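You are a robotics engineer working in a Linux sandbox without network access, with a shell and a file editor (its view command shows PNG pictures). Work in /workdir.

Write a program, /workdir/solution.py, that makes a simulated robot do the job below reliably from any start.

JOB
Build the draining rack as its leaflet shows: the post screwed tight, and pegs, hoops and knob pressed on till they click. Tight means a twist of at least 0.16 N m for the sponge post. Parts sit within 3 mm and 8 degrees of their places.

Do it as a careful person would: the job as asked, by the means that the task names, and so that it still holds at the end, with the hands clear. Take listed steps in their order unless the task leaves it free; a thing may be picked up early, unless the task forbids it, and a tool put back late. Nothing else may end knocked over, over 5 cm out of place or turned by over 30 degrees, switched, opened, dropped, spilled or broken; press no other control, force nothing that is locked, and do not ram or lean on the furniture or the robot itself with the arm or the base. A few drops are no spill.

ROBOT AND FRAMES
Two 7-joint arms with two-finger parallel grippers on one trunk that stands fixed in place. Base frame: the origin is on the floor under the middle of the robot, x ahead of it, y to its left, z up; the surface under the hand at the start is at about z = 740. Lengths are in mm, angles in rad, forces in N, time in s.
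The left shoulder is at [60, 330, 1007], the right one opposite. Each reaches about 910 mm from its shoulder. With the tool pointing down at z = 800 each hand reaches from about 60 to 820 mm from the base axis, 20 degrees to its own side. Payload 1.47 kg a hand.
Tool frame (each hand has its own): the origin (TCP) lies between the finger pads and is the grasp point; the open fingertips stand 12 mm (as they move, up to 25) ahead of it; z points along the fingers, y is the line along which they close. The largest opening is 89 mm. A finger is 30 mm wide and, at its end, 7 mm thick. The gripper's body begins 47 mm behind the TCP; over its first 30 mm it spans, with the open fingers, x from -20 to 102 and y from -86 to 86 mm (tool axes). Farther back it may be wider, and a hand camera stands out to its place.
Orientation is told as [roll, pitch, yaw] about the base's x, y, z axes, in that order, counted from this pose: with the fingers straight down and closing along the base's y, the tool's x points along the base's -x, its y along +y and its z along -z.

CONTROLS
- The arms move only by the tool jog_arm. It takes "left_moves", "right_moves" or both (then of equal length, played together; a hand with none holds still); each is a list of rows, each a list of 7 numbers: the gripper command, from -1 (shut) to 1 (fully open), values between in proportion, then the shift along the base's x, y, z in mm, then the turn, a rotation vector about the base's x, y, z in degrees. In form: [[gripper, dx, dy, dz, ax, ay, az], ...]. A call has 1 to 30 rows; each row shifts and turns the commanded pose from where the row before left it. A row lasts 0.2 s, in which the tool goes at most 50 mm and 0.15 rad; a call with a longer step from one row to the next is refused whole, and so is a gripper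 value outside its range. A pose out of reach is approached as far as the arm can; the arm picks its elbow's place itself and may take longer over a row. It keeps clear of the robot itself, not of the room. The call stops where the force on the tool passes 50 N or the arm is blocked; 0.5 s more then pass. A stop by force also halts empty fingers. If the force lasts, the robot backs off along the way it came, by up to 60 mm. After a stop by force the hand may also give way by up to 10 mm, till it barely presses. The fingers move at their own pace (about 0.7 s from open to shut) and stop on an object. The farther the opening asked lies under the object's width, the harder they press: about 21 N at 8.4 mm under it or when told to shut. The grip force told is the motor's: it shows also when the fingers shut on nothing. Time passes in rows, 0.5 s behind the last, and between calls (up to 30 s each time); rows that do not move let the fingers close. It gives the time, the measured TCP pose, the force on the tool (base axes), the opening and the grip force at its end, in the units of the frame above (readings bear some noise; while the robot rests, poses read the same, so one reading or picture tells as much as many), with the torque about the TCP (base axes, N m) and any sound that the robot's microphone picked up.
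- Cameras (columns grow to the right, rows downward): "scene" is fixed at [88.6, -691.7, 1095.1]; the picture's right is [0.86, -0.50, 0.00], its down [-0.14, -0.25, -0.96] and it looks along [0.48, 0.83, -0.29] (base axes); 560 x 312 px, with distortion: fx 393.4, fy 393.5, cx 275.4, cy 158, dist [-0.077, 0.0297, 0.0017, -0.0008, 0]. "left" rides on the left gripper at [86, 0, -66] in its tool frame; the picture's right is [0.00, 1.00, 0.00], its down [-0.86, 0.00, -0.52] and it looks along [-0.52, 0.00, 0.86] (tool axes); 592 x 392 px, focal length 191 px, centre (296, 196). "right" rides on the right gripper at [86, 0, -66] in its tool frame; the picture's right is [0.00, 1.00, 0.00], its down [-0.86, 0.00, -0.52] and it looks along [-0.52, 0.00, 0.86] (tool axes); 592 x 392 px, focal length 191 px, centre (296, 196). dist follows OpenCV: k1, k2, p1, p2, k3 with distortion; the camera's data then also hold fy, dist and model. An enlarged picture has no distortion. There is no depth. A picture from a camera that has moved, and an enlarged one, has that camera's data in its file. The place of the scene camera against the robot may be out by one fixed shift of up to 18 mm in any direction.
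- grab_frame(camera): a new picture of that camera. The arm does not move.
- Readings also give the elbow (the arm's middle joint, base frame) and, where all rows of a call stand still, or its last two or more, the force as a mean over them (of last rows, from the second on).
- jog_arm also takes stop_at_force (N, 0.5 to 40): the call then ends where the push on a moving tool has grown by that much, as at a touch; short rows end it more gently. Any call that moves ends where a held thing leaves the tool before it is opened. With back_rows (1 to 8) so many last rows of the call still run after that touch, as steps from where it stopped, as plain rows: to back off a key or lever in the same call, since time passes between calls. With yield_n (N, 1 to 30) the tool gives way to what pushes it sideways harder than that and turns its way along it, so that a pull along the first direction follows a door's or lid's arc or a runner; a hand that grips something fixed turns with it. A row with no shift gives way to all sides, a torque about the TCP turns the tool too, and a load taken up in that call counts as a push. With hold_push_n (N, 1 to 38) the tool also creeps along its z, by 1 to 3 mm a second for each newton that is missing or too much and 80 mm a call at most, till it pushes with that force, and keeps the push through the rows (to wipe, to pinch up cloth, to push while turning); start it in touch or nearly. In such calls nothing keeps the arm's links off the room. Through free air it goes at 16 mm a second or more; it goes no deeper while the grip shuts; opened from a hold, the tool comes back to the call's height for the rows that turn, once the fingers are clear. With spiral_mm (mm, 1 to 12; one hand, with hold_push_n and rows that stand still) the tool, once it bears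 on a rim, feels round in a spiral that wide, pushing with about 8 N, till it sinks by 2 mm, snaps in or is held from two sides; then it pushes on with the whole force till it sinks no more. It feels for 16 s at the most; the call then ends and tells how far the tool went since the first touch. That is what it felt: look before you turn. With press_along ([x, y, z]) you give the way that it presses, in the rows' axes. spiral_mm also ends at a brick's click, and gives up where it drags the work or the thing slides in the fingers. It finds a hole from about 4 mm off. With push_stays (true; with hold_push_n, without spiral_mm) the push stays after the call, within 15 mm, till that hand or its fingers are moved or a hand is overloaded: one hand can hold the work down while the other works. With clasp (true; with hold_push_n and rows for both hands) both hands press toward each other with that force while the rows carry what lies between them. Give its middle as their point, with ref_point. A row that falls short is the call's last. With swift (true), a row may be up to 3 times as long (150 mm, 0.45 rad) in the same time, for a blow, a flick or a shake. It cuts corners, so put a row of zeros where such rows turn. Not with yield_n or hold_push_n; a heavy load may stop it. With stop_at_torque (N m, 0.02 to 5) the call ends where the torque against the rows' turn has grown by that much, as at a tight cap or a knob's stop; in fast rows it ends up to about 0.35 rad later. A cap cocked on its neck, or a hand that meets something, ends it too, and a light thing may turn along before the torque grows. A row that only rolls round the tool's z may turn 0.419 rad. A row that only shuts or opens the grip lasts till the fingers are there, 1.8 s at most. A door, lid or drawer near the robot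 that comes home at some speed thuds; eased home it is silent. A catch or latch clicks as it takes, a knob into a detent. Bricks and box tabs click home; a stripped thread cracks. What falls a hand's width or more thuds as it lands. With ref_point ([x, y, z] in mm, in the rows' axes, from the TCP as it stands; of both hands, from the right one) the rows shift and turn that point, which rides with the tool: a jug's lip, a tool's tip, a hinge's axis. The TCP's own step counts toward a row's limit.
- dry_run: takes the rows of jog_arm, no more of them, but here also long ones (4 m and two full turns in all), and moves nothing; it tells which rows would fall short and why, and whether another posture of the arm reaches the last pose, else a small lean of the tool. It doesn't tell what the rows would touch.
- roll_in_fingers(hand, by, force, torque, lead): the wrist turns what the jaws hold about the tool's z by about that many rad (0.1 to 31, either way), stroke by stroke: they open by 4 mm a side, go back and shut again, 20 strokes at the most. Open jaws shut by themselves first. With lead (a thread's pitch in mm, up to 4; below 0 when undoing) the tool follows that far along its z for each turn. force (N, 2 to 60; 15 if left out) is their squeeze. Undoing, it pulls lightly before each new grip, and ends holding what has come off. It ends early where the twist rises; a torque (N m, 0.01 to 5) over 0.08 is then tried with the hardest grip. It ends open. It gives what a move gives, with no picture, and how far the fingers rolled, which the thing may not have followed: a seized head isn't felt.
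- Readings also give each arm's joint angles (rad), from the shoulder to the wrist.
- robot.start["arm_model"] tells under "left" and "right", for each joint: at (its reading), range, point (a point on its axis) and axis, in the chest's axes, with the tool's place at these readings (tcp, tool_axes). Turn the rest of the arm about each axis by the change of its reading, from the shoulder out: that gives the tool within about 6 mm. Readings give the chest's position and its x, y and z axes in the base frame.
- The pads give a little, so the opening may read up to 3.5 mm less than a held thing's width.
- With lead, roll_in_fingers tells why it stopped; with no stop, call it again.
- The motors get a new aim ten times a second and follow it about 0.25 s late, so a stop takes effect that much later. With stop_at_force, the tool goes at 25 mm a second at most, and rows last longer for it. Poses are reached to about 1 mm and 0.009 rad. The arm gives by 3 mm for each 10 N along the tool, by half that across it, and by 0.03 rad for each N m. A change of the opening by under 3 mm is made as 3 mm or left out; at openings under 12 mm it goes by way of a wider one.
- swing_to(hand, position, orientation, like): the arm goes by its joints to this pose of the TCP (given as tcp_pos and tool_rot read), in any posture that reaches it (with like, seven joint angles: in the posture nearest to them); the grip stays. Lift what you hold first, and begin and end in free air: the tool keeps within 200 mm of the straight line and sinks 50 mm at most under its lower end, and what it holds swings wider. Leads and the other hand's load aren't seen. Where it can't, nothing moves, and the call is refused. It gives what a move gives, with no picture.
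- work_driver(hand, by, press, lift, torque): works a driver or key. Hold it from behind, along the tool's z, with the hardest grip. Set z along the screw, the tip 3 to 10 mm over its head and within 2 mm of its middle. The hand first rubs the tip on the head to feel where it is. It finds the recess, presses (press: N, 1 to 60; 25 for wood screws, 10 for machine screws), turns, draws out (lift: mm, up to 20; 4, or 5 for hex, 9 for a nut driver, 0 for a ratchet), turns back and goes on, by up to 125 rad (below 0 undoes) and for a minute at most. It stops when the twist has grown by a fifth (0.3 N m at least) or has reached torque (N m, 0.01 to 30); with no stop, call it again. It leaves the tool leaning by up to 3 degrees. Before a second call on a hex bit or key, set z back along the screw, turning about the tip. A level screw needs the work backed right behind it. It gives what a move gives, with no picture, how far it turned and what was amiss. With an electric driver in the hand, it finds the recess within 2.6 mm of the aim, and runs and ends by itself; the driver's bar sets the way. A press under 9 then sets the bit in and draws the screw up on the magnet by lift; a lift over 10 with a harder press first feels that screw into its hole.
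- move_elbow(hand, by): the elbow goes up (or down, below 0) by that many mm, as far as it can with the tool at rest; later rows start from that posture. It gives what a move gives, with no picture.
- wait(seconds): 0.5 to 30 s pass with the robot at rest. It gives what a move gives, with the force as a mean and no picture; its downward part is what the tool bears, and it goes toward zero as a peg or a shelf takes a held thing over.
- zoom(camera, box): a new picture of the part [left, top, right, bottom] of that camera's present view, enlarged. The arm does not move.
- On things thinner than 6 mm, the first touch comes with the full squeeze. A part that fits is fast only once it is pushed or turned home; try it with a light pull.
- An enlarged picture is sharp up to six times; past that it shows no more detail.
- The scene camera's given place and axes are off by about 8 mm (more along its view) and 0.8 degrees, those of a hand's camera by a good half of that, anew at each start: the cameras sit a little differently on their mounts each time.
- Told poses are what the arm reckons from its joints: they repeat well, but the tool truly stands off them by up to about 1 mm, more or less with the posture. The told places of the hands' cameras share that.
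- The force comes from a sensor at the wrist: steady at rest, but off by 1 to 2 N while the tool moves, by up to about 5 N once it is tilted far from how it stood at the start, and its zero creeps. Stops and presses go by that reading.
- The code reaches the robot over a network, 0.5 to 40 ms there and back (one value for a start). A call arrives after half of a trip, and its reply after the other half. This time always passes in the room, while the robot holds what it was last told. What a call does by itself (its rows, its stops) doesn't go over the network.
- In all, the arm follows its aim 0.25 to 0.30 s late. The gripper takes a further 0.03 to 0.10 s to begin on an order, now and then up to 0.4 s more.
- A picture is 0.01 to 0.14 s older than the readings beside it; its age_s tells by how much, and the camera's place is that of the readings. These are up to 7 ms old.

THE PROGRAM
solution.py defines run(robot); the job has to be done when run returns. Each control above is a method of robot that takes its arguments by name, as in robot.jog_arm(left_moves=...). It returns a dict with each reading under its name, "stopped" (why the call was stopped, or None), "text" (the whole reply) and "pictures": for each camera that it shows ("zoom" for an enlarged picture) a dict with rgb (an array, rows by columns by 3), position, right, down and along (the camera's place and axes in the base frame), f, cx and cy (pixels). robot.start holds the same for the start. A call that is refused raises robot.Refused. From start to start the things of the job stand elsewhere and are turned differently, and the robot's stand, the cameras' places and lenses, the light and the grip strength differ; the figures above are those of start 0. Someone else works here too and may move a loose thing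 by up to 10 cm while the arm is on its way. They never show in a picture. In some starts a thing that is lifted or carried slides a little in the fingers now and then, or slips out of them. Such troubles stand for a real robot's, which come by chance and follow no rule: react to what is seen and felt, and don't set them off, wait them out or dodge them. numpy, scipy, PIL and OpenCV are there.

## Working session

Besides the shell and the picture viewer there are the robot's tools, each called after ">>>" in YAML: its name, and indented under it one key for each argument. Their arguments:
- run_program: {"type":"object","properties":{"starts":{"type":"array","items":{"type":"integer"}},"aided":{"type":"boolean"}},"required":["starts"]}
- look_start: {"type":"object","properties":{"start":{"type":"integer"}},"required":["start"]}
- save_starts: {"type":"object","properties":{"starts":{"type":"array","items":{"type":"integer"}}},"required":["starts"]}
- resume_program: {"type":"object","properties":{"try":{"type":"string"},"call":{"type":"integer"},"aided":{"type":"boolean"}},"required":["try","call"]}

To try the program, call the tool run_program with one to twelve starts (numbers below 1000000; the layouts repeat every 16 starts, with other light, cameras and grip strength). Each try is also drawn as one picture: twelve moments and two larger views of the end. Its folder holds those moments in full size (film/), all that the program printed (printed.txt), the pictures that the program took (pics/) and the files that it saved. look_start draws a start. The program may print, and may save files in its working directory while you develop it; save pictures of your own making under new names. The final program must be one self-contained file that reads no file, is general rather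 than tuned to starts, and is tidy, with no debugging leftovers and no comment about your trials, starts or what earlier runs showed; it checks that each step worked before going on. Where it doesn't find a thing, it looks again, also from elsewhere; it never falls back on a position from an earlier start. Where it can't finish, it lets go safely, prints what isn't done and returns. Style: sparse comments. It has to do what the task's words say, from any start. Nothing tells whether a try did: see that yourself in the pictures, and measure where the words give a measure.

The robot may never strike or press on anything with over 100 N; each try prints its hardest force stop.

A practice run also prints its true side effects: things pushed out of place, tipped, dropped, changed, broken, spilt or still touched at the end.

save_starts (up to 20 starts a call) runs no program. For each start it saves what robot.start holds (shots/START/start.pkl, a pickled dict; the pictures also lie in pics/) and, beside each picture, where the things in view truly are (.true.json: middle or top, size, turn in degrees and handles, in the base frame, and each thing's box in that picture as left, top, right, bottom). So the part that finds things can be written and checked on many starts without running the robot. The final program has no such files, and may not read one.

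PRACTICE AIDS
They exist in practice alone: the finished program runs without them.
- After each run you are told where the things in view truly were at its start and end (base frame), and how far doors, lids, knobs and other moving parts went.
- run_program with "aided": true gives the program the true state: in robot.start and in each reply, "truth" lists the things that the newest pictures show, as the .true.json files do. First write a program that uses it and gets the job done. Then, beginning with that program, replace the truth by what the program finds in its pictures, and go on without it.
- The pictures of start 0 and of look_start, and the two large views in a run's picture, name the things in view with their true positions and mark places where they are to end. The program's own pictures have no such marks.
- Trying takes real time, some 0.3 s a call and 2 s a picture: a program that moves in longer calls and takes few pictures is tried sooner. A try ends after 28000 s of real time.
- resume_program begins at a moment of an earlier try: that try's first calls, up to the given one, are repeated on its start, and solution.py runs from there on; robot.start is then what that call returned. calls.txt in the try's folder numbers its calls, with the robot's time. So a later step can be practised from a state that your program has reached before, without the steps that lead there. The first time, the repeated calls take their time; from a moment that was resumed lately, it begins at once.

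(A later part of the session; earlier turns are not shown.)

```bash
cd /workdir; cat src/c_arm.py; cat dev/env.py dev/hooks.py dev/lg.sh dev/sm.py dev/mkres.py
```

```text
# ---------------------------------------------------------------- the arms

ROW_SHIFT, ROW_TURN, ROW_ROLL = 46.0, 0.14, 0.4
FOLDED, STRETCH = 230.0, 647.0      # from the shoulder to the wrist
RESTING = [-0.25, -0.6, -0.35, 2.45, -0.2, 1.3, 0.0]    # joint angles with the elbow straight up, far from every limit
LENS = frame(np.array([[0, 1, 0], [-0.85574, 0, -0.5174], [-0.5174, 0, 0.85574]]).T, (86, 0, -66))


def duration(change):
    """How many rows a change of position, lean and twist takes."""
    return np.maximum(norm(change[..., :3], axis=-1) / ROW_SHIFT, 1.1 * norm(change[..., 3:], axis=-1) / ROW_TURN)


def paced(way, slowness=1.0):
    """Poses along a way, one row apart."""
    way = np.array(way)
    clock = np.r_[0, np.cumsum(duration(np.diff(way, axis=0)) * slowness + 1e-6)]
    ticks = np.linspace(0, clock[-1], int(clock[-1] + 0.98) + 1)
    return join(np.stack([np.interp(ticks, clock, column) for column in way.T], 1))


class Arm:
    def __init__(self, robot, readings, side):
        self.robot, self.readings, self.side = robot, readings, side
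        self.outward = 1 if side == "left" else -1
        model = robot.start["arm_model"][side]
        chest = frame(np.array(readings["chest axes"]).T, readings["chest position"])
        self.zero, self.limits = np.array(model["at"]), np.array(model["range"])
        self.pivots = apply(chest, np.array(model["point"]))
        self.axes = unit(np.array(model["axis"]) @ chest[:3, :3].T)
        self.tool = chest @ frame(np.array(model["tool_axes"]).T, model["tcp"])
        self.asked = 89.0
        self.lens = robot.start["pictures"][side]
        self.stand, self.mount, self.drift = np.eye(4), np.eye(4), np.eye(4)
        self.white = np.full(3, 200.0)
        self.idle = np.zeros(3)         # the force that was read before the last touch
        self.clicks = 0                 # the clicks heard in its calls, less those that were heard to pop out again

    def read(self, name):
        return np.array(self.readings[f"{self.side}_{name}"], float)

    @property
    def told(self):
        return frame(Rotation.from_euler("xyz", self.read("tool_rot")).as_matrix() @ DOWN, self.read("tcp_pos"))

    @property
    def pose(self):
        told = self.told
        return self.stand @ frame(self.drift[:3, :3] @ told[:3, :3], self.drift[:3, 3] + told[:3, 3])

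    @property
    def opening(self):
        return float(self.read("grip_width"))

    @property
    def roll(self):
        return self.read("joint angles")[6] * self.outward

    @property
    def contorted(self):
        joints = self.read("joint angles")
        return joints[5] < 0 or abs(joints[[0, 2, 4]]).max() > 2.2

    def wrist(self, poses):
        flange, along = apply(poses, -247 * Z), poses[..., :3, 2]
        inward = self.pivots[0] - flange
        return flange + 76 * unit(inward - along * np.sum(inward * along, -1, keepdims=True))

    def forward(self, joints):
        """Tool pose, joint axes and joint places for a batch of joint angles."""
        chain, axes, pivots = np.tile(np.eye(4), (len(joints), 1, 1)), [], []
        for axis, pivot, angle in zip(self.axes, self.pivots, (joints - self.zero).T):
            axes.append(chain[:, :3, :3] @ axis)
            pivots.append(apply(chain, pivot))
            rotation = spin(np.outer(angle, axis))
            chain = chain @ frame(rotation, pivot - rotation @ pivot)
        return chain @ self.tool, np.stack(axes, 1), np.stack(pivots, 1)

    def follow(self, paths, joints):
        """For a batch of paths: the joint angles at the end, the least room (rad) left to a joint's limit, and the wrist's way."""
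        joints = np.broadcast_to(joints, (len(paths), 7)).copy()
        room, wrists = np.full(len(paths), np.inf), []
        for step in range(paths.shape[1]):
            goal = paths[:, step]
            for _ in range(3):
                pose, axes, pivots = self.forward(joints)
                error = np.hstack([(goal - pose)[:, :3, 3] / 300, turn_between(pose, goal)])
                jacobian = np.dstack([np.cross(axes, pose[:, None, :3, 3] - pivots) / 300, axes])
                gain = jacobian.transpose(0, 2, 1) @ jacobian + 1e-3 * np.eye(6)
                joints += np.clip((jacobian @ np.linalg.solve(gain, error[..., None]))[..., 0], -0.5, 0.5)
            left = np.minimum(joints - self.limits[:, 0], self.limits[:, 1] - joints).min(1)
            span = norm(pivots[:, 4] - pivots[:, 0], axis=1)
            left = np.minimum(left, np.minimum((STRETCH - span) / 60, (span - FOLDED) / 200))
            room = np.minimum(room, np.where(norm(error, axis=1) > 0.02, -1, left))
            wrists.append(pivots[:, 4])
        return joints, room, np.stack(wrists, 1)

    def course(self, goals):
        """Where the tool is and its change to some goal poses, twisting the way round that the last joint allows."""
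        start = split(self.pose)
        change = split(goals) - start
        bearings = [np.arctan2(*(apply(pose, -150 * Z) - self.pivots[0])[..., 1::-1].T) for pose in (self.pose, goals)]
        roll = self.roll + bearings[0] - bearings[1]
        change[..., 5] = wrap(roll + change[..., 5]) - roll
        return start, change

    def strain(self, goals, terrain, least=0.08):
        """A cost for coming down on each goal from above; infinite where the joints, the wrist or the elbow have no room."""
        start, change = self.course(shift(z=110) @ goals)
        paths = join(start + change[:, None] * np.linspace(0, 1, 9)[1:, None])
        joints = self.follow(paths[:, :-1], self.read("joint angles"))[0]
        joints, room, wrists = self.follow(np.stack([paths[:, -1], shift(z=55) @ goals, goals], 1), joints)
        over, elbow = -terrain.depth(wrists, "wrist"), self.forward(joints)[2][:, 3, 2]
        cost = 3 * np.maximum(0.4 - room, 0) + 0.06 * abs(change[:, 5]) + ramp(over, 75, 52)
        return np.where((room > least) & (over > 52) & (elbow > TABLE + 205), cost, np.inf)

    def line(self, goal, rows=1):
        start, change = self.course(goal)
        return join(start + change * np.linspace(0, 1, max(rows, int(duration(change)) + 1) + 1)[:, None])

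    def rows(self, path):
        if len(path) < 2:
            return []
        steps = np.hstack([np.diff(path[:, :3, 3], axis=0), np.degrees(turn_between(path[:-1], path[1:]))])
        return [[self.asked / 44.5 - 1, *step] for step in steps.tolist()]

    def rolls(self, to):
        """Rows that only roll the wrist, until its last joint stands at this angle."""
        count = int(abs(to - self.roll) / ROW_ROLL) + 1
        return self.rows(self.pose @ turn(Z, np.degrees(np.linspace(0, self.roll - to, count + 1))))

    def call(self, name, **arguments):
        try:
            reply = getattr(self.robot, name)(**arguments)
        except self.robot.Refused as refusal:
            raise Trouble(f"{name} was refused: {refusal}") from None
        self.readings.update(reply)
        heard = str(reply.get("heard"))
        self.clicks += heard.count("snap") - heard.count("pop")
        return reply

    def jog(self, rows, **options):
        """Plays rows and tells why they were stopped, if they were."""
        for first in range(0, len(rows), 30):
            stopped = self.call("jog_arm", **{f"{self.side}_moves": rows[first:first + 30]}, **options)["stopped"]
            if stopped:
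                return stopped
        return None

    def reaches(self, path):
        """Whether the arm would get to the end of a path, if need be after lifting its elbow."""
        rows = self.rows(path[np.unique(np.linspace(0, len(path) - 1, 25).round().astype(int))])

        def falls_short():
            return bool(rows) and f" {len(rows)} (" in self.call("dry_run", **{f"{self.side}_moves": rows})["text"]

        if not falls_short():
            return True
        self.call("move_elbow", hand=self.side, by=300)
        return not falls_short()

    def move(self, goal, rows=1, **options):
        return self.jog(self.rows(self.line(goal, rows)), **options)

    @property
    def parking(self):
        return join(np.array([310, 520 * self.outward, 1000, 0, 0, np.pi]))

    @property
    def rested(self):
        return abs(self.read("joint angles") - RESTING)[:6].max() < 0.6

    def rest(self):
        """Swings the arm through free air into its resting posture."""
        if not self.rested:
            with suppress(Trouble):
                self.call("swing_to", hand=self.side, position=self.parking[:3, 3].tolist(), orientation=[0, 0, np.pi], like=RESTING)

    def grip(self, opening):
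        self.asked = float(np.clip(opening, 0, 89))
        self.move(self.pose)

    def lower(self, by, force, step=2.0):
        """Goes straight down until the push has grown by this force; tells whether it has."""
        goal, self.idle = shift(z=-by) @ self.pose, self.read("contact_force")
        touched = self.move(goal, int(by / step) + 1, stop_at_force=force)
        short = (self.pose - goal)[2, 3]
        if not touched and short > 3:       # the arm's aim now lies below the tool
            self.move(shift(z=short) @ self.pose)
        return bool(touched)

    def bear(self, force, depth):
        """Pushes down step by step, giving way to the sides, up to a force, a depth or a click; then eases off."""
        start, sent, clicks = self.pose, np.zeros(6), self.clicks
        for _ in range(int(force + depth) // 2 + 4):
            excess = self.read("contact_force") - self.idle - (force + 1) * Z
            if self.clicks > clicks or excess[2] > -1 or (start - self.pose)[2, 3] > depth:
                break
            step = np.r_[np.clip(excess * (0.35, 0.35, 0.8), -2.5, 2.5), np.degrees(turn_between(self.pose, start))]
            if self.jog([[self.asked / 44.5 - 1, *step.tolist()]]):
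                return
            sent += step
        gone = np.r_[(self.pose - start)[:3, 3], np.degrees(turn_between(start, self.pose))]
        self.jog([[self.asked / 44.5 - 1, *((gone - sent) / 2).tolist()]] * 2)

    def twist(self, point):
        """The torque (N m) that the hand feels about the upright line through a point."""
        self.call("wait", seconds=0.5)
        return self.read("ft_torque")[2] + np.cross(self.pose[:3, 3] - point, self.read("contact_force"))[2] / 1000

    def look(self, points=None, margin=0):
        """A picture from this hand; given some points, an enlarged one of them and of what lies within a margin of them."""
        self.call("wait", seconds=0.6)      # the arm sways a little after a move
        if points is None:
            view = View(self, self.call("grab_frame", camera=self.side)["pictures"][self.side])
        else:
            seen, size = apply(inv(self.pose @ LENS @ self.mount), points), np.array(self.lens["rgb"].shape[1::-1])
            scale = self.lens["f"] / np.maximum(seen[:, 2:], 40)
            low, high = ((seen[:, :2] - margin) * scale).min(0), ((seen[:, :2] + margin) * scale).max(0)
            half = size / 2 * np.clip(((high - low) / size).max(), 0.3, 1)
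            centre = np.clip((low + high + size) / 2, half, size - half)
            view = View(self, self.call("zoom", camera=self.side, box=np.r_[centre - half, centre + half].tolist())["pictures"]["zoom"])
        tool, told = view.told @ inv(LENS), self.told
        self.drift = frame(tool[:3, :3] @ told[:3, :3].T, (tool - told)[:3, 3])
        return view


def move_both(arms, goals):
    count = max(len(arm.line(goal)) - 1 for arm, goal in zip(arms, goals))
    rows = {f"{arm.side}_moves": arm.rows(arm.line(goal, count)) for arm, goal in zip(arms, goals)}
    for first in range(0, count, 30):
        if arms[0].call("jog_arm", **{name: moves[first:first + 30] for name, moves in rows.items()})["stopped"]:
            return


import glob,sys,types,pickle,time
sys.path.insert(0,'/workdir/dev')
for _f in sorted(glob.glob('/workdir/src/[a-z]_*.py')): exec(compile(open(_f).read(),_f,'exec'))
from mont import mont
np.set_printoptions(precision=2,suppress=True,linewidth=190)
KINDS={k.name:k for k in KIT}
class FakeArm:
    def __init__(s,side,st=None,opening=89):
        s.side=side; s.mount=s.stand=np.eye(4); s.white=None; s.opening=opening
        if st: s.__dict__.update(st)
def pickles(path):
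    out=[]
    with open(path,'rb') as f:
        while True:
            try: out.append(pickle.load(f))
            except EOFError: return out
def rundir(run): return glob.glob(f'/workdir/runs/{run}*')[0]
_E={}
def load_views(run,c0=0,c1=1e9,keep=lambda e:True):
    if run not in _E: _E.clear(); _E[run]=pickles(rundir(run)+'/views.pkl')
    E=_E[run]; last=E[-1]['state']; V=[]
    for e in E:
        if not(c0<=e["state"]["call"]<=c1 and keep(e)): continue
        st=e['state']; s=e['side']; p=dict(e['pic']); p['rgb']=cv2.imdecode(p['rgb'],1)
        a=FakeArm(s,last['arms'][s],st['readings'][s+'_grip_width']); v=View(a,p); v.state=st; v.stack=e['stack']; v.truth=e['truth']; v.call=st['call']; V.append(v)
    return V
def fake_job(st):
    j=Job.__new__(Job); j.base=st['base']; j.leaflet=Part(LEAFLET,st['leaflet']); j.loose=[Part(KINDS[n],p) for n,p in st['loose']]
    j.fitted=[STEPS[i] for i in st['fitted']]; j.hold=st['hold']; j.found=j.lost=None; j.tight=False; j.unheard=0; j.misses=[]; j.area=st['area']; j.bounds=st['bounds']; j.move=None
    if st['move']: k=KINDS[st['move'][0]]; j.move=types.SimpleNamespace(part=Part(k,np.eye(4)),grip=Grip(**st['move'][1]) if isinstance(st['move'][1],dict) else GRIPS[k][st['move'][1]])
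    return j
def draw(view,outs,xs,S=1,crop=None):
    im=cv2.resize(view.rgb[...,::-1],None,fx=S,fy=S,interpolation=cv2.INTER_CUBIC); allp=[]
    for o,x in zip(outs,xs):
        if o.view is not view: continue
        o.match(x,1); ok=o.agrees(x); px=(view.pixels(apply(o.to_camera(x),o.points))+.5)*S-.5; allp+=list(px)
        for (u,v),k in zip(px,ok):
            if 0<=u<im.shape[1]-1 and 0<=v<im.shape[0]-1: cv2.circle(im,(int(round(u)),int(round(v))),S//3,(255,255,0) if k else (255,0,255),-1)
    if crop and allp:
        a=np.maximum(np.min(allp,0)-crop,0).astype(int); b=(np.max(allp,0)+crop).astype(int); im=im[a[1]:b[1],a[0]:b[0]]
    return im
def show_parts(view,parts,S=1,crop=None):
    return draw(view,[Outline(view,p.kind.solids,p.kind.colour,lambda x,p=p:p.pose) for p in parts],[None]*len(parts),S,crop)
def real_job(S):
    j=fake_job(S); j.clutter=cv2.imdecode(S['clutter'],0); j.arms=[]; rd=dict(S['readings'])
    for side in('left','right'):
        a=Arm.__new__(Arm); a.side=side; a.readings=rd; a.outward=1 if side=='left' else -1
        a.zero,a.limits,a.pivots,a.axes,a.tool,_=S['model'][side]; a.__dict__.update(S['arms'][side]); j.arms.append(a)
    j.planner=Planner(j.arms); j.busy=None; return j
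def rack_overlay(v,j,S=2,crop=None):
    outs=[Outline(v,s,'white',lambda x:j.base) for s in(STUD_TOPS,RING_TOP)]+[Outline(v,p.kind.solids,p.kind.colour,lambda x,p=p:p.pose) for p in j.rack()]
    if j.hold is not None: outs.append(Outline(v,j.move.part.kind.solids,j.move.part.kind.colour,lambda x:v.tool@j.hold))
    return draw(v,outs,[None]*len(outs),S,crop)

def state_at(run,call): return [s for s in pickles(rundir(run)+'/states.pkl') if s['call']<=call][-1]
def true(v,name): return [t for t in v.truth or () if name in t['name']]
def sheet(ims,cols=3,size=(592,392)):
    ims=[cv2.resize(i,size) if size else i for i in ims]; h=max(i.shape[0] for i in ims); w=max(i.shape[1] for i in ims)
    ims=[np.pad(i,((0,h-i.shape[0]),(0,w-i.shape[1]),(0,0))) for i in ims]; ims+=[ims[0]*0]*(-len(ims)%cols)
    cv2.imwrite('/tmp/m.png',np.vstack([np.hstack(ims[k:k+cols]) for k in range(0,len(ims),cols)]))

def crop(v,p,r=28,size=196):
    c=v.project(np.array(p,float)[None])[0]; k=r*v.f/apply(inv(v.pose),np.array(p,float))[2]
    M=np.array([[size/2/k,0,size/2-c[0]*size/2/k],[0,size/2/k,size/2-c[1]*size/2/k]]); im=cv2.warpAffine(v.rgb[...,::-1],M,(size,size),flags=cv2.INTER_CUBIC)
    im=np.uint8(255*(im/255)**0.7); cv2.putText(im,str(v.call),(2,12),0,.4,(255,255,255)); return im


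# ---- dev hooks
import pickle as _pk, time as _time, traceback as _tb, sys as _sys
np.set_printoptions(precision=1, suppress=True, linewidth=200)
_log = open('log.txt', 'w'); _n = [0]; _J = [None]; _print = print
def L(*a):
    _print(f"[{_n[0]} {_J[0].arms[0].readings['t']:.0f}]", *a, file=_log, flush=True)
def print(*a):
    L('PRINT', *a)
    if str(a[0]).startswith(('The rack', 'Stopped', 'While')): _print(f"[{_n[0]}]", *[str(x)[:70] for x in a])
def _wrap(cls, name, before=None, after=None):
    f = getattr(cls, name)
    def g(self, *a, **k):
        if before: before(self, *a, **k)
        r = f(self, *a, **k)
        if after: after(self, r, *a, **k)
        return r
    setattr(cls, name, g)
def _state(j):
    return dict(base=j.base, leaflet=j.leaflet and j.leaflet.pose, loose=[(p.kind.name, p.pose) for p in j.loose], astray=[p.askew for p in j.loose],
                fitted=[STEPS.index(s) for s in j.fitted], tight=j.tight, lost=j.lost and (j.lost.kind.name, j.lost.pose),
                hold=j.hold, area=j.area, bounds=j.bounds, busy=j.busy and j.busy.side,
                move=j.move and (j.move.part.kind.name, dict(j.move.grip.__dict__)), call=_n[0],
                arms={a.side: dict(stand=a.stand, mount=a.mount, drift=a.drift, white=a.white, asked=a.asked, clicks=a.clicks) for a in j.arms},
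                readings={k: v for k, v in j.arms[0].readings.items() if k not in ('pictures', 'text', 'truth', 'arm_model')})
def _called(arm, r, name, **k):
    _n[0] += 1
    if 'pictures' in r and name in ('zoom', 'grab_frame'):
        p = dict(list(r['pictures'].values())[0]); p['rgb'] = cv2.imencode('.png', p['rgb'])[1]
        f = _sys._getframe(); st = []
        while f: st.append(f.f_code.co_name); f = f.f_back
        with open('views.pkl', 'ab') as o: _pk.dump(dict(pic=p, side=arm.side, state=_state(_J[0]), stack=[s for s in st if s not in ('g', '_called', 'call', 'look')], truth=r.get('truth')), o)
    elif name == 'dry_run':
        if 'short' in r['text']: L('   DRY', len(k[arm.side + '_moves']), r['text'][26:][-170:])
    elif name == 'swing_to': L('   SWING', arm.read('joint angles'))
    elif name == 'move_elbow': L('   ELBOW', arm.read('elbow'), arm.read('joint angles'))
    else:
        s = arm.side; opts = {a[:9]: b for a, b in k.items() if not a.endswith('moves') and a != 'press_along'}
        if name != 'wait' and opts and opts != {'stop_at_f': 7} or r.get('stopped') or r.get('heard'):
            L('   ', s[0], len(k.get(s + '_moves', ())), *[f'{a}={b}' for a, b in opts.items()], arm.pose[:3, 3], 'F', arm.read('contact_force'), 'w', arm.opening, (r.get('stopped') or '')[:170].replace('the force on the tool changed by as much as was asked', 'TOUCH').replace('stopped in ', '').split('; the commanded')[0], r.get('heard') or '')
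_wrap(Arm, 'call', after=_called)
_wrap(Arm, 'twist', after=lambda a, r, p: L('    twist %.3f' % r, 'roll %.2f' % a.roll))
_wrap(Arm, 'grip', after=lambda a, r, w: L('    grip %.0f' % w, a.opening, a.read('finger_force'), a.pose[:3, 3], a.read('contact_force')))
_wrap(Job, '__init__', after=lambda j, r, robot: _J.__setitem__(0, j))
def _move(j, m, *a):
    if not m: return L('NO MOVE')
    g = m.grip
    L('MOVE', m.part.kind.name, m.part.middle, m.arm.side, 'lean %.0f%s skew %d' % (angle_between(g.pose[:3, 2], -Z), '+' if g.pose[2, 0] > -.01 else '-', g.skew), 'cost %.1f' % m.cost, 'final' if m.final else 'IMPROVISED' if m.goal is None else m.goal[:3, 3])
_wrap(Job, 'choose', after=_move)
_wrap(Job, 'clearing', after=lambda j, m, *a: L('  CLEARING', m and m.part.kind.name, m and m.goal is not None and m.goal[:3, 3]))
_wrap(Planner, 'stroke', after=lambda p, r, *a: L('  stroke', r and (r[0].side, r[1][:3, 3], r[1][:3, 2], r[2])))
_wrap(Job, 'find_rack', after=lambda j, r: L('  base', j.base[:3, 3], np.degrees(np.arctan2(j.base[1, 0], j.base[0, 0])).round(1)))
def _dump(j, seat):
    with open('states.pkl', 'ab') as o: _pk.dump(dict(_state(j), step=STEPS.index(seat), clutter=cv2.imencode('.png', j.clutter)[1], model={a.side: (a.zero, a.limits, a.pivots, a.axes, a.tool, a.lens['f']) for a in j.arms}), o)
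_seat = [None]
def _step(j, seat):
    _seat[0] = seat; L('STEP', STEPS.index(seat), seat.kind.name)
_wrap(Job, 'do', before=_step)
for _name in ('unwind', 'survey', 'search', 'find_rack', 'put_down', 'set_aside', 'insert', 'press', 'press_all', 'screw', 'tighten', 'draw', 'make_room'):
    _wrap(Job, _name, before=lambda j, *a, _name=_name, **k: L(' ' + _name))
for _name in ('fill', 'search', 'sits'):
    _wrap(Job, _name, before=lambda j, *a: _dump(j, _seat[0]))
_wrap(Job, 'get_bearings', after=lambda j, r: L('stock', j.base[:2, 3], [(p.kind.name.split()[-1], *p.middle[:2].round().astype(int).tolist()) for p in j.loose]))
_wrap(Job, 'search', after=lambda j, r: print('found', j.found.kind.name, j.found.middle, j.found.pose[:3, 2] * 10, j.found.astray, j.found.askew))
_wrap(Job, 'sits', after=lambda j, r, seat: r or print('NOT SITTING', seat.kind.name))
_cand = candidates
def candidates(*a):
    r = _cand(*a); L('  candidates', [('%.2f' % s, p.middle.round().tolist(), (p.pose[:3, 2] * 10).round().tolist(), int(p.askew)) for s, p in r[:4]]); return r
_fit = fit; _last = []
def fit(outlines, spread, reaches=(4, 2, 1), start=0.0):
    x, q = _fit(outlines, spread, reaches, start); f = _sys._getframe(1); who = f.f_code.co_name
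    if who == 'refine': who = f.f_back.f_code.co_name
    if who == 'sight_load': _last.append(q)
    elif who.startswith(('sight', 'sits', 'peek')): L('  ', who, 'q %.2f' % q, 'n', sum(len(o.points) for o in outlines), np.where(np.array(spread) < .3, np.degrees(x), x)[np.array(spread) > 0])
    return x, q
_sl = Job.sight_load
def _sight_load(j, view):
    h = j.hold; _last.clear(); r = _sl(j, view); c = j.move.grip.centre; d = inv(h @ c) @ j.hold @ c
    L('   sight_load q %.2f/%.2f' % (_last[0], max(_last)), d[:3, 3], np.degrees(Rotation.from_matrix(d[:3, :3]).as_rotvec())); return r
Job.sight_load = _sight_load
def _rel(arm):
    j = _J[0]; seat = _seat[0]
    if j.hold is None or j.base is None: return arm.pose[:3, 3]
    p = arm.pose @ j.hold; return np.r_[(p - j.base @ seat.pose)[:3, 3], np.degrees(p[:2, 2])]
_bear = Arm.bear; _jog = Arm.jog; _trace = []
def bear(arm, force, depth):
    c0 = arm.clicks; a = _rel(arm); _trace[:] = [1]; _bear(arm, force, depth)
    L('    bear', force, a, '->', _rel(arm), 'F', arm.read('contact_force') - arm.idle, 'due', _J[0].clicks_due(), 'snap' * (arm.clicks > c0)); L('       ', *_trace[1:]); _trace.clear()
def jog(arm, rows, **k):
    r = _jog(arm, rows, **k)
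    if _trace: f = arm.read('contact_force') - arm.idle; _trace.append('%.1f:%.0f(%.1f)' % (_rel(arm)[2] % 100, f[2], norm(f[:2])))
    return r
Arm.bear, Arm.jog = bear, jog
_sr = Job.sight_rack
def _sight_rack(j, view, *a):
    r = _sr(j, view, *a); seat = _seat[0]
    if _sys._getframe(2).f_code.co_name == 'sits' and seat.kind in (PEG, HOOP):
        part = Part(seat.kind, j.base @ seat.pose); others = [o for o in j.things() if norm((o.middle - part.middle)[:2]) > 3]
        x, q = _fit([Outline(view, seat.kind.solids, seat.kind.colour, moved(part.pose, part.pose[:3, 3]), screens([view], part, others)[0])], (.3, .3, 1, .05, .05, 0), (5, 3, 2, 1))
        L('   TILT q %.2f' % q, x[:3], np.degrees([x[4], -x[3]]))
    return r
Job.sight_rack = _sight_rack
_run = run
def run(robot):
    t0 = _time.time()
    try: dev_run(robot) if 'dev_run' in globals() else _run(robot)
    except Exception: _print(_tb.format_exc()[-250:]); L(_tb.format_exc())
    _print('wall %.0f sim %.0f' % (_time.time() - t0, _J[0].arms[0].readings['t']))
#!/bin/bash
# lg.sh RUN FROM TO [grep -v pattern]: the log between two calls
awk -F'[][ ]' -v a=$2 -v b=$3 '$2>=a && $2<=b' /workdir/runs/$1*/log.txt | grep -Ev "${4:-stock|stop_at_f=7 .*w [0-9.]+ +$}" | sed -E 's/^\[([0-9]+) [0-9]+\]/\1/; s/  */ /g; s/\[ /[/g; s/ \]/]/g; s/\. / /g; s/\.\]/]/g; s/ \((left|right) hand\)//; s/stop_at_f=/f/' | cut -c1-${W:-150}
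"""sm.py RUN...: one line for each step"""
import sys,glob,re
for pat in sys.argv[1:]:
  for d in sorted(glob.glob(f'/workdir/runs/{pat}*')):
    out=[]; 
    for l in open(d+'/log.txt'):
        m=re.match(r'\[(\d+) \d+\] (.*)',l)
        if not m: continue
        c,t=m[1],m[2].strip()
        if t.startswith('STEP'): out.append(f'| {t.split()[1]}@{c}')
        elif t.startswith('MOVE'): x=re.search(r'(left|right) lean (\S+) skew (\S+)',t); out.append(x[1][0]+('I' if 'IMPRO' in t else x[2]+('s' if x[3]!='0' else '')+('' if 'final' in t else '>')))
        elif t.startswith('bear 8'): out.append('.')
        elif t.startswith('bear') and 'snap' not in t and 'click' not in t: out.append('NOCLICK')
        elif t.startswith('TILT'):
            a=[float(v) for v in t[t.rindex('[')+1:-1].split()]; n=(a[0]**2+a[1]**2)**.5
            if n>1.5: out.append('T%.1f'%n)
        elif t.startswith('PRINT found'):
            v=[float(x) for x in re.findall(r'-?\d+\.?\d*',t)]; out.append('F(%.0f,%.0f,%.0f;%.0f)%s'%(v[0],v[1],v[2]-740,v[5],'/' if t.endswith('True') else '^' if 'True' in t else ''))
        elif t.startswith('PRINT DROP'): out.append('DROP')
        elif t.startswith('PRINT'):
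            for k,w in (('slipped','slip'),('nowhere','nowhere'),('met some','met'),('not shut','noshut'),('caught','caught'),('within reach','noreach'),('not go onto','noseat'),('get through','nothru'),('get there','nothere'),('no room','noroom'),('Stopped','STOP'),('NOT SIT','notsit'),('base is not','nobase')):
                if k in t: out.append('!'+w+('@'+c if w!='slip' else '')); break
            else: out.append('!'+t.split(': ')[-1][-28:].replace(' ','_'))
        elif t in('press_all','press','tighten','survey','draw','unwind'): out.append(t)
        elif t.startswith('CLEARING'): out.append('C:'+t.split('[')[0].replace('False','').split()[-1])
        elif t=='make_room': out.append('room')
        elif t.startswith('ELBOW'): out.append('E')
        elif t.endswith('pop'): out.append('POP@'+c)
    s=' '.join(out).replace(' .','.').replace('DROP !slip','DROP'); s=re.sub(r'(?<!\S)(\S+)( \1)+(?!\S)',r'\1*',s); s=re.sub(r'\.{5,}',lambda m:'.%d'%len(m[0]),s); print(d.split('/')[-1],s)
"""mkres.py RUN CALL [last step]: writes dev/res.py, which goes on from the state saved at that call"""
import sys,glob,pickle,base64,zlib
run=glob.glob(f'/workdir/runs/{sys.argv[1]}*')[0]; S=[]
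with open(run+'/states.pkl','rb') as f:
    while True:
        try: S.append(pickle.load(f))
        except EOFError: break
s=[s for s in S if s['call']<=int(sys.argv[2])][-1]; last=int(sys.argv[3]) if len(sys.argv)>3 else 17
print(run.split('/')[-1],'call',s['call'],'step',s['step'])
open('/workdir/dev/res.py','w').write(f'''
def dev_run(robot):
    import base64, zlib
    S = _pk.loads(zlib.decompress(base64.b64decode({base64.b64encode(zlib.compress(pickle.dumps(s)))!r})))
    class R:
        Refused = robot.Refused
        def __getattr__(s, n): return getattr(robot, n)
    r = R(); r.start = dict(robot.start); K = {{k.name: k for k in KIT}}
    r.start['pictures'] = {{side: dict(rgb=np.zeros((392, 592, 3)), f=S['model'][side][5]) for side in ('left', 'right')}}
    j = Job(r); _n[0] = S['call']
    for a in j.arms:
        a.zero, a.limits, a.pivots, a.axes, a.tool, _ = S['model'][a.side]; a.__dict__.update(S['arms'][a.side])
        if S['busy'] == a.side: j.busy = a
    j.base, j.leaflet, j.area, j.bounds, j.clutter = S['base'], Part(LEAFLET, S['leaflet']), S['area'], S['bounds'], cv2.imdecode(S['clutter'], 0)
    j.loose = [Part(K[n], p, a) for (n, p), a in zip(S['loose'], S['astray'])]
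    j.fitted, j.tight = [STEPS[i] for i in S['fitted']], S.get('tight', S['step'] > 12)
    if 'fast' in S: j.arms[0].clicks = sum(STEPS[i].click for i in S['fast'])
    j.lost = S['lost'] and Part(K[S['lost'][0]], S['lost'][1])
    try:
        for seat in STEPS[S['step']:{last}+1]: j.do(seat)
    except Trouble as t: print('Stopped', t)
    j.let_go()
''')
```

```bash
cd /workdir; cat src/e_find.py; python3 dev/sm.py 039_start89
```

```text
# ---------------------------------------------------------------- finding things

CELL = 4.0
UNSEEN = 0.4        # the share of a colour that is granted to what no view can see


def volume(views, colour, low, high, layers, hidden):
    """For each cell above a patch of table: how much the views show the colour there, and the weight of those that see it."""
    size = tuple(int(n) for n in (np.subtract(high, low)[::-1] // CELL + 1))
    total = np.zeros((layers, size[1], size[0], 2), np.float32)
    for view, mask in zip(views, hidden):
        seen = np.float32(mask == 0)
        image = np.dstack([np.float32(view.shows(colour)) * seen, seen])
        lens = np.array([[view.f, 0, view.centre[0]], [0, view.f, view.centre[1]], [0, 0, 1]]) @ inv(view.pose)[:3]
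        for layer in range(layers):
            plane = np.array([[0, CELL, low[0]], [CELL, 0, low[1]], [0, 0, TABLE + (layer + 0.5) * CELL], [0, 0, 1]])
            total[layer] += cv2.warpPerspective(image, lens @ plane, size, flags=cv2.INTER_LINEAR | cv2.WARP_INVERSE_MAP)
    return total[..., 0] / (total[..., 1] + 0.05), total[..., 1]


def probes(kind, tilt):
    """Points inside a part that rests on the table, and points on the table around it."""
    solids, shares = placed(kind.rest(tilt), kind.solids), (0.94, 0.8) if kind is BASE else (0.65, 0.3)
    inside, gap = np.vstack([s.mean(0) + share * (s[::len(s) // 10 * 2 + 1] - s.mean(0)) for s in solids for share in shares]), 9
    if kind.colour == "steel":      # it shows by its glints, which spread beyond it and which any sharp edge resembles
        inside, gap = apply(kind.rest(tilt), core(kind)), 22
    print_ = np.zeros((400, 400), np.uint8)
    for solid in solids:
        if solid[:, 2].min() < TABLE + 20:
            cv2.fillConvexPoly(print_, cv2.convexHull(np.int32(solid[:, :2] + 200)), 1)
    around = cv2.findContours(cv2.dilate(print_, disc(gap)), cv2.RETR_EXTERNAL, cv2.CHAIN_APPROX_NONE)[0][0][:, 0] - 200
    around = around[::len(around) // 24]
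    return inside, np.c_[around, np.full(len(around), TABLE + 5)]


def guesses(kind, tilts, views, hidden, low, high):
    """Poses at which the pictures show this kind's colour and shape, the best first."""
    margin = 170 if kind is BASE else 92
    low, high = np.subtract(low, margin), np.add(high, margin)
    layers = int(max(apply(kind.rest(tilt), np.vstack(kind.solids))[:, 2].max() for tilt in tilts) - TABLE) // int(CELL) + 2
    filled, _ = volume(views, kind.colour, low, high, layers, hidden)
    edge = int(margin // CELL)
    cells = np.argwhere(filled[:4, edge:-edge, edge:-edge].max(0) > 0.3) + edge
    found = []
    for tilt in tilts if len(cells) else ():
        shapes = probes(kind, tilt)
        poses = turn(Z, kind.turns(tilt, 4 if kind is BASE else 10))
        scores = []
        for pose in poses:
            steps = [np.int32(np.round((apply(pose, points) - (0, 0, TABLE + CELL / 2)) / CELL)) for points in shapes]
            inside, around = (filled[s[:, 2].clip(0), cells[:, :1] + s[:, 0], cells[:, 1:] + s[:, 1]].mean(1) for s in steps)
            scores.append(inside - 0.8 * around)
        best, score = np.argmax(scores, 0), np.max(scores, 0)
        while score.max() > 0.25:
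            k = score.argmax()
            found.append((score[k], shift(*(low + cells[k] * CELL)) @ poses[best[k]] @ kind.rest(tilt)))
            score[norm(cells - cells[k], axis=1) * CELL < (100 if kind is BASE else 18)] = 0
    return sorted(found, key=lambda guess: -guess[0])


def moved(pose, centre):
    """The pose as a function of a small shift and a turn about a centre."""
    return lambda x: shift(*centre) @ nudge(x) @ shift(*-centre) @ pose


def refine(part, views, hidden, reaches=(6, 4, 2, 1)):
    """The part's pose as its outline shows it, and the share of the outline that agrees."""
    place = moved(part.pose, part.middle)
    spread = (6, 6, 0, 0, 0, 0.15 if part.kind.folds or part.pose[2, 2] ** 2 < 0.9 else 0)
    x, quality = fit([Outline(view, part.kind.solids, part.kind.colour, place, mask) for view, mask in zip(views, hidden)],
                     np.multiply((1.5, 1.5, 1, 0.05, 0.05, 0.05), len(views)) if part.askew else spread, reaches)
    return place(x), quality


def screens(views, part, others):
    """For each view, the pixels in which the hand or another part may hide this part's outline."""
    masks = []
    for view in views:
        eye = view.pose[:3, 3]
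        front = [o for o in others if o.kind in KIT and (o.kind.colour == part.kind.colour or norm(o.middle - eye) < norm(part.middle - eye) + 10)]
        masks.append(view.hand() | view.cover([solid for other in front for solid in other.solids], 1 + view.f / 150))
    return masks


def overlap(a, b):
    corners = [np.vstack([s for s in part.solids])[:, :2] for part in (a, b)]
    return cv2.intersectConvexConvex(*(cv2.convexHull(np.float32(c)) for c in corners))[0] > 60


def in_sight(part, views):
    return np.mean([view.contains(view.project(part.middle)) for view in views])


def locate(kind, views, low, high, others, count, tilts, least):
    """Up to count parts of a kind that lie within a patch of table, apart from the other parts."""
    hidden = [view.hand() for view in views]
    fits = []
    for score, pose in guesses(kind, tilts, views, hidden, low, high):
        part = Part(kind, pose)
        if len(fits) < 2 * count + 4 and not any(overlap(part, other) for other in others):
            part.pose, quality = refine(part, views, screens(views, part, others))
            fits.append((score + quality, part))
    found = []
    for score, part in sorted(fits, key=lambda pair: -pair[0] - 0.4 * in_sight(pair[1], views)):
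        if score > least and not any(overlap(part, other) for other in others + found):
            found.append(part)
    return found[:count]


def colour_test(kind, views, others, ground):
    """A function that tells for points in space how much the views that see them show this kind's colour there."""
    images = []
    for view in views:
        image = view.shows(kind.colour)
        weight = 1.0 - view.hand()
        for other in others:
            if other.kind in KIT:
                weight *= np.where(view.cover(other.solids, 1), image * (other.kind.colour != kind.colour), 1)
        images.append(np.pad(np.float32(np.dstack([image * weight, weight]))[1:-1, 1:-1], ((1, 1), (1, 1), (0, 0))))

    def shown(points):
        colour, weight = np.moveaxis(sum(sample(image, view.project(points)) for view, image in zip(views, images)), -1, 0)
        missing = np.maximum(3 - weight, 0)
        return (colour + UNSEEN * missing) / (weight + missing) - np.clip(ground.depth(points[..., None, :], 0) / 10 - 0.3, 0, 1)

    return shown


@lru_cache(None)
def core(kind):
    """Some points just under a part's surface."""
    points = np.vstack([0.85 * (skin([solid], 4) - solid.mean(0)) + solid.mean(0) for solid in kind.solids])
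    return np.random.default_rng(0).permutation(points)[:120]


def strays(kind, shown, low, high):
    """Parts that may lie anyhow, on or against other things: random poses climb towards where the kind's colour is shown."""
    dice, middle = np.random.default_rng(0), core(kind).mean(0)
    points = core(kind) - middle
    slabs = np.moveaxis(np.mgrid[low[0]:high[0]:CELL, low[1]:high[1]:CELL, TABLE + 3:TABLE + 120:CELL], 0, -1)
    cells = np.vstack([slab[shown(slab) > 0.6] for slab in slabs])
    if not len(cells):
        return []
    rotations = Rotation.from_quat(dice.normal(size=(12000, 4))).as_matrix()
    poses = frame(rotations, dice.choice(cells, 12000) - (rotations @ dice.choice(points, 12000)[..., None])[..., 0])
    scores = shown(apply(poses, points)).mean(1)
    for count, size in zip(np.geomspace(1500, 150, 160), np.geomspace(5, 0.4, 160)):
        best = np.argsort(-scores)[:int(count)]
        steps = size * dice.normal(size=(2, len(best), 3))
        tries = poses[best] @ frame(spin(steps[0] / norm(points, axis=1).max()), steps[1])
        score = shown(apply(tries, points)).mean(1)
        poses, scores = np.where((score > scores[best])[:, None, None], tries, poses[best]), np.maximum(score, scores[best])
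    parts = []
    for pose in poses[np.argsort(-scores)] @ shift(*-middle):
        if len(parts) < 8 and not any(near(part, pose, 15, 30) for part in parts):
            parts.append(Part(kind, pose, True))
    return parts


def near(part, pose, distance, degrees):
    """Whether a part lies within this distance and angle of a pose, whatever its turn about its own axis."""
    return norm(part.middle - Part(part.kind, pose).middle) < distance and angle_between(part.pose[:3, 2], pose[:3, 2]) < degrees


def laid_flat(part, ground):
    """The part as it would rest on the table or on the base's floor, in the ways that are close to its pose."""
    for tilt in part.kind.tilts:
        ahead = part.pose[:, 2 if tilt % 180 else 0]
        rest = Part(part.kind, turn(Z, np.degrees(np.arctan2(ahead[1], ahead[0]))) @ part.kind.rest(tilt))
        rest.pose = shift(*(part.middle - rest.middle)[:2], min(ground.top[ground.cells(part.middle)], FLOOR)) @ rest.pose
        if near(part, rest.pose, 15, 45):
            yield rest


def contrast(solids, pose, view, hidden):
    """How strongly a view shows edges along the outline of some solids."""
    outline = Outline(view, solids, None, lambda x: pose, hidden)
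    outline.match(None, 0.5)
    return np.sum(np.sqrt(np.maximum(outline.strength, 0))) / (len(outline.strength) + 10)


def true_turn(part, view, hidden):
    """The part's pose, turned to where its marks lie on edges."""
    poses = part.pose @ turn(Z, wrap(part.kind.turns(0, 2), 360 / part.kind.folds))
    return max(poses, key=lambda pose: contrast(part.kind.marks, pose, view, hidden))


def right_way(part, view, hidden):
    """From -1 to 1: how much the end that faces the camera speaks for the part's lying this way round, and not the other."""
    for sign, pose in ((1, part.pose), (-1, part.pose @ part.kind.overturn)) if part.kind.ends else ():
        details, height, least = part.kind.ends
        if unit(apply(inv(pose), view.pose[:3, 3]) - height * Z)[2] * (1 if height else -1) > 0.35:
            pose, quality = refine(replace(part, pose=pose), [view], [hidden], (3, 2, 1))
            shown = max(contrast(details, turned, view, hidden) for turned in pose @ turn(Z, part.kind.turns(0, 4)))
            return sign * np.clip(shown - least, -1, 1) * (quality > 0.4)
    return 0


def spill(part, view, hidden):
    """How much a view shows a part's colour well outside its outline."""
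    outline = Outline(view, part.kind.solids, None, lambda x: part.pose, hidden)
    _, pixels, normals = outline.trace(None)
    return sample(np.float32(view.shows(part.kind.colour) * (hidden == 0)), pixels + 14 * outline.scale * normals).mean() if len(pixels) else 0


def rate(part, views, others):
    """Refines a part's pose and tells how well its outline, its surroundings and its ends agree with the views."""
    hidden = screens(views, part, others)
    part.pose = refine(part, views, hidden, (3, 2, 1))[0]
    return np.mean([refine(part, [view], [mask], (2, 1))[1] - 0.7 * spill(part, view, mask) + 0.1 * right_way(part, view, mask)
                    for view, mask in zip(views, hidden)])


def candidates(expected, views, low, high, others, ground):
    """Where a part may be, as expected or lying anyhow: scores up to about 2 and parts, the best first."""
    kind = expected.kind
    shown = colour_test(kind, views, others, ground)
    parts = strays(kind, shown, low, high) + [Part(kind, expected.pose, True)]
    parts += [rest for part in parts for rest in laid_flat(part, ground)] + locate(kind, views, low, high, others, 3, kind.tilts, 0.5)
    if kind.ends:
        parts += [replace(part, pose=part.pose @ kind.overturn) for part in parts]
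    scores, support = [], Terrain(ground.top, others)
    for part in parts:
        outline, points = rate(part, views, others), apply(part.pose, core(kind))
        doubt = 0.07 * part.askew + 0.3 * (1 - in_sight(part, views)) + 0.5 * ramp(-support.depth(points, 9), 10, 30)
        scores.append(outline + shown(points[None]).mean() - doubt)
    flat = [part.pose for part in parts if not part.askew]
    return sorted(((score, part) for score, part in zip(scores, parts) if not (part.askew and any(near(part, pose, 3.5, 10) for pose in flat))),
                  key=lambda pair: -pair[0])


def find_base(views, low, high):
    """The base's pose to within some millimetres; its ring and studs tell which way round it lies."""
    hidden = [view.hand() for view in views]
    fits = []
    for _, pose in guesses(BASE, (0,), views, hidden, low, high)[:3]:
        for way in (0, 180):
            places, quality = [], 0
            for view, mask in zip(views, hidden):
                place = moved(pose @ turn(Z, way), pose[:3, 3])
                x, share = fit([Outline(view, [TRAY], "grey", place, mask), Outline(view, STUD_TOPS + RING_TOP, "white", place, mask)],
                               (10, 10, 0, 0, 0, 0.05), (14, 8, 4, 2))
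                places.append(x)
                quality += share / len(views)
            fits.append((quality, place(np.median(places, 0))))
    return max(fits, key=lambda f: f[0], default=(0, shift(*np.mean([low, high], 0), TABLE)))


def follow_base(views, base, seats):
    """The pose, within a hand's width of an earlier one, at which the views show the colours of the base and of the parts on it."""
    inside, around = (points - TABLE * Z for points in probes(BASE, 0))
    tests = [("grey", inside, 1), ("grey", around, -1.5), ("grey", RING_TOP[0][:60:4] * (0.98, 0.98, 1), -0.7)]
    tests += [(seat.kind.colour, apply(seat.pose, core(seat.kind)[:16]), 0.25) for seat in seats if seat.kind.colour in HUES]
    images = {colour: [np.float32(np.where(view.hand(), UNSEEN, view.shows(colour))) for view in views]
              for colour in {test[0] for test in tests}}
    dice, poses = np.random.default_rng(0), base[None]
    for size in (100, 25, 10, 4):
        x, y, angle = dice.uniform(-size, size, (3, 8000 if size > 50 else 3000))
        poses = shifts(np.c_[x, y, 0 * x]) @ dice.choice(poses, len(x)) @ turn(Z, angle / 4)
        score = sum(weight * sample(image, view.project(apply(poses, points))).mean(1)
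                    for colour, points, weight in tests for view, image in zip(views, images[colour]))
        poses = poses[np.argsort(-score)[:10]]
    return poses[0]


def find_leaflet(views, base):
    """The leaflet leans behind the base: on its plane the prints in all views fall together."""
    across, up = np.meshgrid(np.arange(-270, 271, 3.0), np.arange(3, 130, 3.0))
    sheet = np.stack([up * np.sin(LEAFLET_LEAN), across, up * np.cos(LEAFLET_LEAN)], -1)
    images = [np.dstack([np.log(view.smooth.mean(2) + 10), np.float32(view.hand() == 0)]) for view in views]

    def agreement(pose):
        prints = []
        for view, image in zip(views, images):
            pixels = view.project(apply(pose, sheet))
            light, free = np.moveaxis(sample(image, pixels), 2, 0)
            prints.append(np.tanh(10 * (light - cv2.GaussianBlur(light, (0, 0), 2))) * free * view.contains(pixels, 8))
        return (np.sum(prints, 0) ** 2 - np.sum(np.square(prints), 0)).mean(0)

    pose = shift(base[0, 3] + 125, base[1, 3], TABLE)
    for steps in ([shift(x) for x in range(-60, 121, 4)], turn(Z, np.arange(-8, 8.1)), [shift(x) for x in range(-6, 7, 2)]):
        pose = max((pose @ step for step in steps), key=lambda pose: agreement(pose).sum())
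    columns = agreement(pose)
    columns = np.convolve(np.minimum(columns, np.median(columns) / 2), np.ones(131), "same")
    return pose @ shift(y=np.mean(across[0, columns > 0.985 * columns.max()]))


def calibrate(arm, views, base):
    """Finds how the camera sits on this hand, from the fingers and the base. Gives the base's pose as this arm sees it."""
    def seen_from(view, pose):
        return lambda x: view.pose @ inv(nudge(x[:6])) @ inv(view.pose) @ pose(x)

    def tray(x):
        return shift(*x[6:9]) @ base @ turn(Z, x[9])

    for reaches in ((12, 8, 5), (4, 3, 2, 1)):
        outlines = []
        for view in views:
            root = view.cover(placed(view.tool, [box((-20, 20), (-90, 90), (-60, fingertip(view.opening) - 33))]))
            outlines += [Outline(view, finger_solids(view.opening), "black", seen_from(view, lambda x, tool=view.tool: tool), root, 0.2),
                         Outline(view, STUD_TOPS + RING_TOP, "white", seen_from(view, tray), None, 0.25)]
            if reaches[0] > 10:
                outlines.append(Outline(view, [TRAY], "grey", seen_from(view, tray), None, 1))
        x, _ = fit(outlines, [5] * 3 + [0.012] * 3 + [8, 8, 0.5, 2], reaches)
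        base, arm.mount = tray(x), arm.mount @ nudge(x[:6])
    return base


def table_colour(views):
    spots = np.array([(x, y, TABLE) for x in range(450, 760, 10) for y in range(-300, 300, 10)])
    colours = np.vstack([sample(view.smooth, pixels[view.contains(pixels)])[:, 0] for view in views for pixels in [view.project(spots)]])
    order = np.argsort(colours.sum(1))
    return np.median(colours[order[int(0.55 * len(order)):int(0.9 * len(order))]], 0)


039_start89 survey | 0@32 r75-> r65+. | 1@95 l135+> l65+. | 2@160 l125-> l110-> l45-. NOCLICK press_all T2.7 F(641,-73,53;9)/ !notsit@270 r0+. | 3@319 C:None room F(346,121,14;-1) C:None room F(346,120,14;-1) C:None lI l110->* r75+ l90+> l45-. | 4@527 l0+. | 5@561 l15+. | 6@599 l30+. | 7@633 l30-. | 8@674 l0+. | 9@718 l0+. | 10@764 l0+ !slip F(440,74,10;-1) l0+. | 11@840 l45-> l0+. | 12@900 r45->* !slip F(424,-110,16;-1) l125+> !slip survey F(423,-110,16;-1) l125+> !slip survey F(422,-109,16;-1) l125+> !noshut@1156 survey* !nowhere@1287 survey* !nowhere@1418 survey* !nowhere@1548 survey* F(431,-122,16;-1) l125+> !noshut@1702 !STOP@1702
```

```bash
cd /workdir; W=220 dev/lg.sh 039_start89 900 1200 | grep -v sight_rack | head -120
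```

```text
900 TILT q 0.86 [-0 -0 0] [-0.1 -0]
900 sits q 0.86 n 246 [-0.2 -0.3 0 -0.2 0.1]
900 STEP 12 sponge post
900 MOVE sponge post [605.6 -358.1 756.1] right lean 45- skew 0 cost 5.8 [422 0 740]
908 MOVE sponge post [598.3 -351.1 756.1] right lean 45- skew 0 cost 5.8 [422 -0 740]
918 grip 0 17.7 27.8 [603.6 -350.7 770.5] [0.5 -0.1 -0.4]
918 put_down
920 r 28 [495.1 -144.7 875.9] F [0.4 -0.4 -0.1] w 0.0 row 18: the held thing left the tool 
920 PRINT sponge post: the sponge post has slipped out of the fingers
920 search
932 candidates [('1.28', [424.0, -110.0, 756.0], [-8.0, -6.0, -1.0], 0), ('1.05', [452.0, -92.0, 789.0], [-2.0, -2.0, 10.0], 1), ('1.00', [452.0, -91.0, 796.0], [0.0, 0.0, 10.0], 0), ('0.99', [448.0, -96.0, 796.0], [0.0,
944 candidates [('1.55', [424.0, -110.0, 756.0], [-8.0, -6.0, -1.0], 0), ('1.55', [424.0, -110.0, 756.0], [-8.0, -6.0, -1.0], 0), ('0.71', [453.0, -86.0, 796.0], [0.0, 0.0, 10.0], 0), ('0.59', [383.0, -140.0, 756.0], [9.
944 PRINT found sponge post [424.2 -109.8 756.1] [-7.6 -6.4 -1.2] False False
947 SWING [0.1 -0.7 -0.6 2.4 -0.4 1.3 -0.3]
947 MOVE sponge post [424.2 -109.8 756.1] left lean 125+ skew 0 cost 10.5 [471.3 124 757.3]
957 grip 0 12.5 28.1 [405.9 -125.2 776.1] [0.3 -0.6 0.4]
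957 put_down
959 l 25 [406 -124.5 834.3] F [0.4 -0.1 0] w 0.0 row 3: the held thing left the tool 
959 PRINT sponge post: the sponge post has slipped out of the fingers
961 search
973 candidates [('1.29', [424.0, -112.0, 756.0], [-8.0, -6.0, -1.0], 0), ('0.98', [436.0, -109.0, 756.0], [7.0, 7.0, -1.0], 0), ('0.19', [527.0, -201.0, 756.0], [5.0, 8.0, -1.0], 0), ('0.08', [421.0, -110.0, 815.0], [-8.
985 candidates [('1.47', [424.0, -112.0, 756.0], [-8.0, -6.0, -1.0], 0), ('1.46', [424.0, -112.0, 756.0], [-8.0, -6.0, -1.0], 0), ('0.80', [455.0, -90.0, 796.0], [0.0, 0.0, 10.0], 0), ('0.70', [388.0, -150.0, 756.0], [-8
985 survey
988 SWING [0.1 -0.7 -0.6 2.4 -0.4 1.3 -0.3]
1020 SWING [0.1 -0.7 -0.6 2.4 -0.4 1.3 -0.3]
1020 candidates [('1.04', [421.0, -108.0, 756.0], [-8.0, -6.0, -1.0], 0), ('0.58', [137.0, -318.0, 769.0], [-8.0, 2.0, -5.0], 1), ('0.58', [549.0, -548.0, 796.0], [0.0, 0.0, 10.0], 0), ('0.54', [746.0, -16.0, 864.0], [-0
1032 candidates [('1.49', [423.0, -110.0, 756.0], [-8.0, -6.0, -1.0], 0), ('1.26', [428.0, -107.0, 756.0], [-8.0, -6.0, -1.0], 0), ('1.17', [422.0, -108.0, 756.0], [-8.0, -6.0, -1.0], 0), ('0.97', [428.0, -108.0, 758.0],
1032 PRINT found sponge post [423.3 -110.4 756.1] [-7.7 -6.2 -1.2] False False
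1032 MOVE sponge post [423.3 -110.4 756.1] left lean 125+ skew 0 cost 10.7 [487.3 85.3 757.3]
1044 grip 0 12.5 27.8 [404.4 -125.7 776.4] [0.7 -0.9 1.7]
1044 put_down
1046 l 30 [404.3 -125.1 834] F [0.7 -0.6 0.1] w 0.0 row 3: the held thing left the tool 
1046 PRINT sponge post: the sponge post has slipped out of the fingers
1048 search
1060 candidates [('1.26', [422.0, -110.0, 756.0], [-8.0, -6.0, -1.0], 0), ('1.21', [422.0, -110.0, 750.0], [-8.0, -6.0, -1.0], 1), ('0.91', [447.0, -90.0, 796.0], [0.0, 0.0, 10.0], 0), ('0.74', [394.0, -129.0, 796.0], [0
1072 candidates [('1.48', [421.0, -111.0, 756.0], [-8.0, -6.0, -1.0], 0), ('1.48', [421.0, -111.0, 756.0], [-8.0, -6.0, -1.0], 0), ('1.31', [426.0, -107.0, 756.0], [-8.0, -6.0, -1.0], 0), ('1.11', [425.0, -105.0, 756.0],
1084 candidates [('1.43', [426.0, -107.0, 756.0], [-8.0, -6.0, -1.0], 0), ('0.83', [447.0, -89.0, 796.0], [0.0, 0.0, 10.0], 0), ('0.82', [453.0, -84.0, 796.0], [0.0, 0.0, 10.0], 0), ('0.58', [403.0, -115.0, 796.0], [0.0,
1096 candidates [('1.53', [421.0, -111.0, 756.0], [-8.0, -6.0, -1.0], 0), ('1.35', [423.0, -112.0, 762.0], [-8.0, -6.0, -1.0], 1), ('1.19', [428.0, -106.0, 756.0], [-8.0, -6.0, -1.0], 0), ('1.04', [410.0, -122.0, 756.0],
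1096 survey
1099 SWING [0.1 -0.7 -0.6 2.4 -0.4 1.3 -0.3]
1131 SWING [0.1 -0.7 -0.6 2.4 -0.4 1.3 -0.3]
1131 candidates [('1.06', [423.0, -108.0, 756.0], [-8.0, -6.0, -1.0], 0), ('0.59', [745.0, -15.0, 865.0], [-0.0, -10.0, -3.0], 1), ('0.58', [137.0, -346.0, 767.0], [-8.0, 4.0, -5.0], 1), ('0.57', [549.0, -547.0, 796.0], 
1143 candidates [('1.55', [422.0, -109.0, 756.0], [-8.0, -6.0, -1.0], 0), ('1.55', [422.0, -109.0, 756.0], [-8.0, -6.0, -1.0], 0), ('0.75', [448.0, -88.0, 796.0], [0.0, 0.0, 10.0], 0), ('0.60', [410.0, -110.0, 796.0], [0
1143 PRINT found sponge post [422.3 -109.1 756.1] [-7.7 -6.3 -1.2] False False
1143 MOVE sponge post [422.3 -109.1 756.1] left lean 125+ skew 0 cost 10.7 [487.3 85.3 757.3]
1155 l 1 [403.6 -126.3 781.4] F [0.9 -0.5 0.3] w 0.0 row 1: the held thing left the tool 
1155 grip 0 0.0 20.5 [403.6 -126.3 781.4] [0.9 -0.5 0.3]
1156 grip 27 26.8 0.0 [403.5 -126.3 781.2] [0.7 -0.6 -0.1]
1156 PRINT sponge post: the fingers did not shut on the sponge post
1158 search
1170 candidates [('1.31', [429.0, -122.0, 756.0], [-9.0, -5.0, -1.0], 0), ('1.30', [429.0, -122.0, 756.0], [-9.0, -5.0, -1.0], 0), ('1.26', [430.0, -124.0, 756.0], [-9.0, -5.0, -1.0], 0), ('1.15', [430.0, -123.0, 746.0],
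1182 candidates [('1.45', [430.0, -123.0, 756.0], [-9.0, -5.0, -1.0], 0), ('1.43', [429.0, -123.0, 756.0], [-9.0, -5.0, -1.0], 0), ('1.42', [431.0, -122.0, 756.0], [-9.0, -5.0, -1.0], 0), ('1.42', [429.0, -123.0, 756.0],
1182 survey
1185 SWING [0.1 -0.7 -0.6 2.4 -0.4 1.3 -0.3]
```

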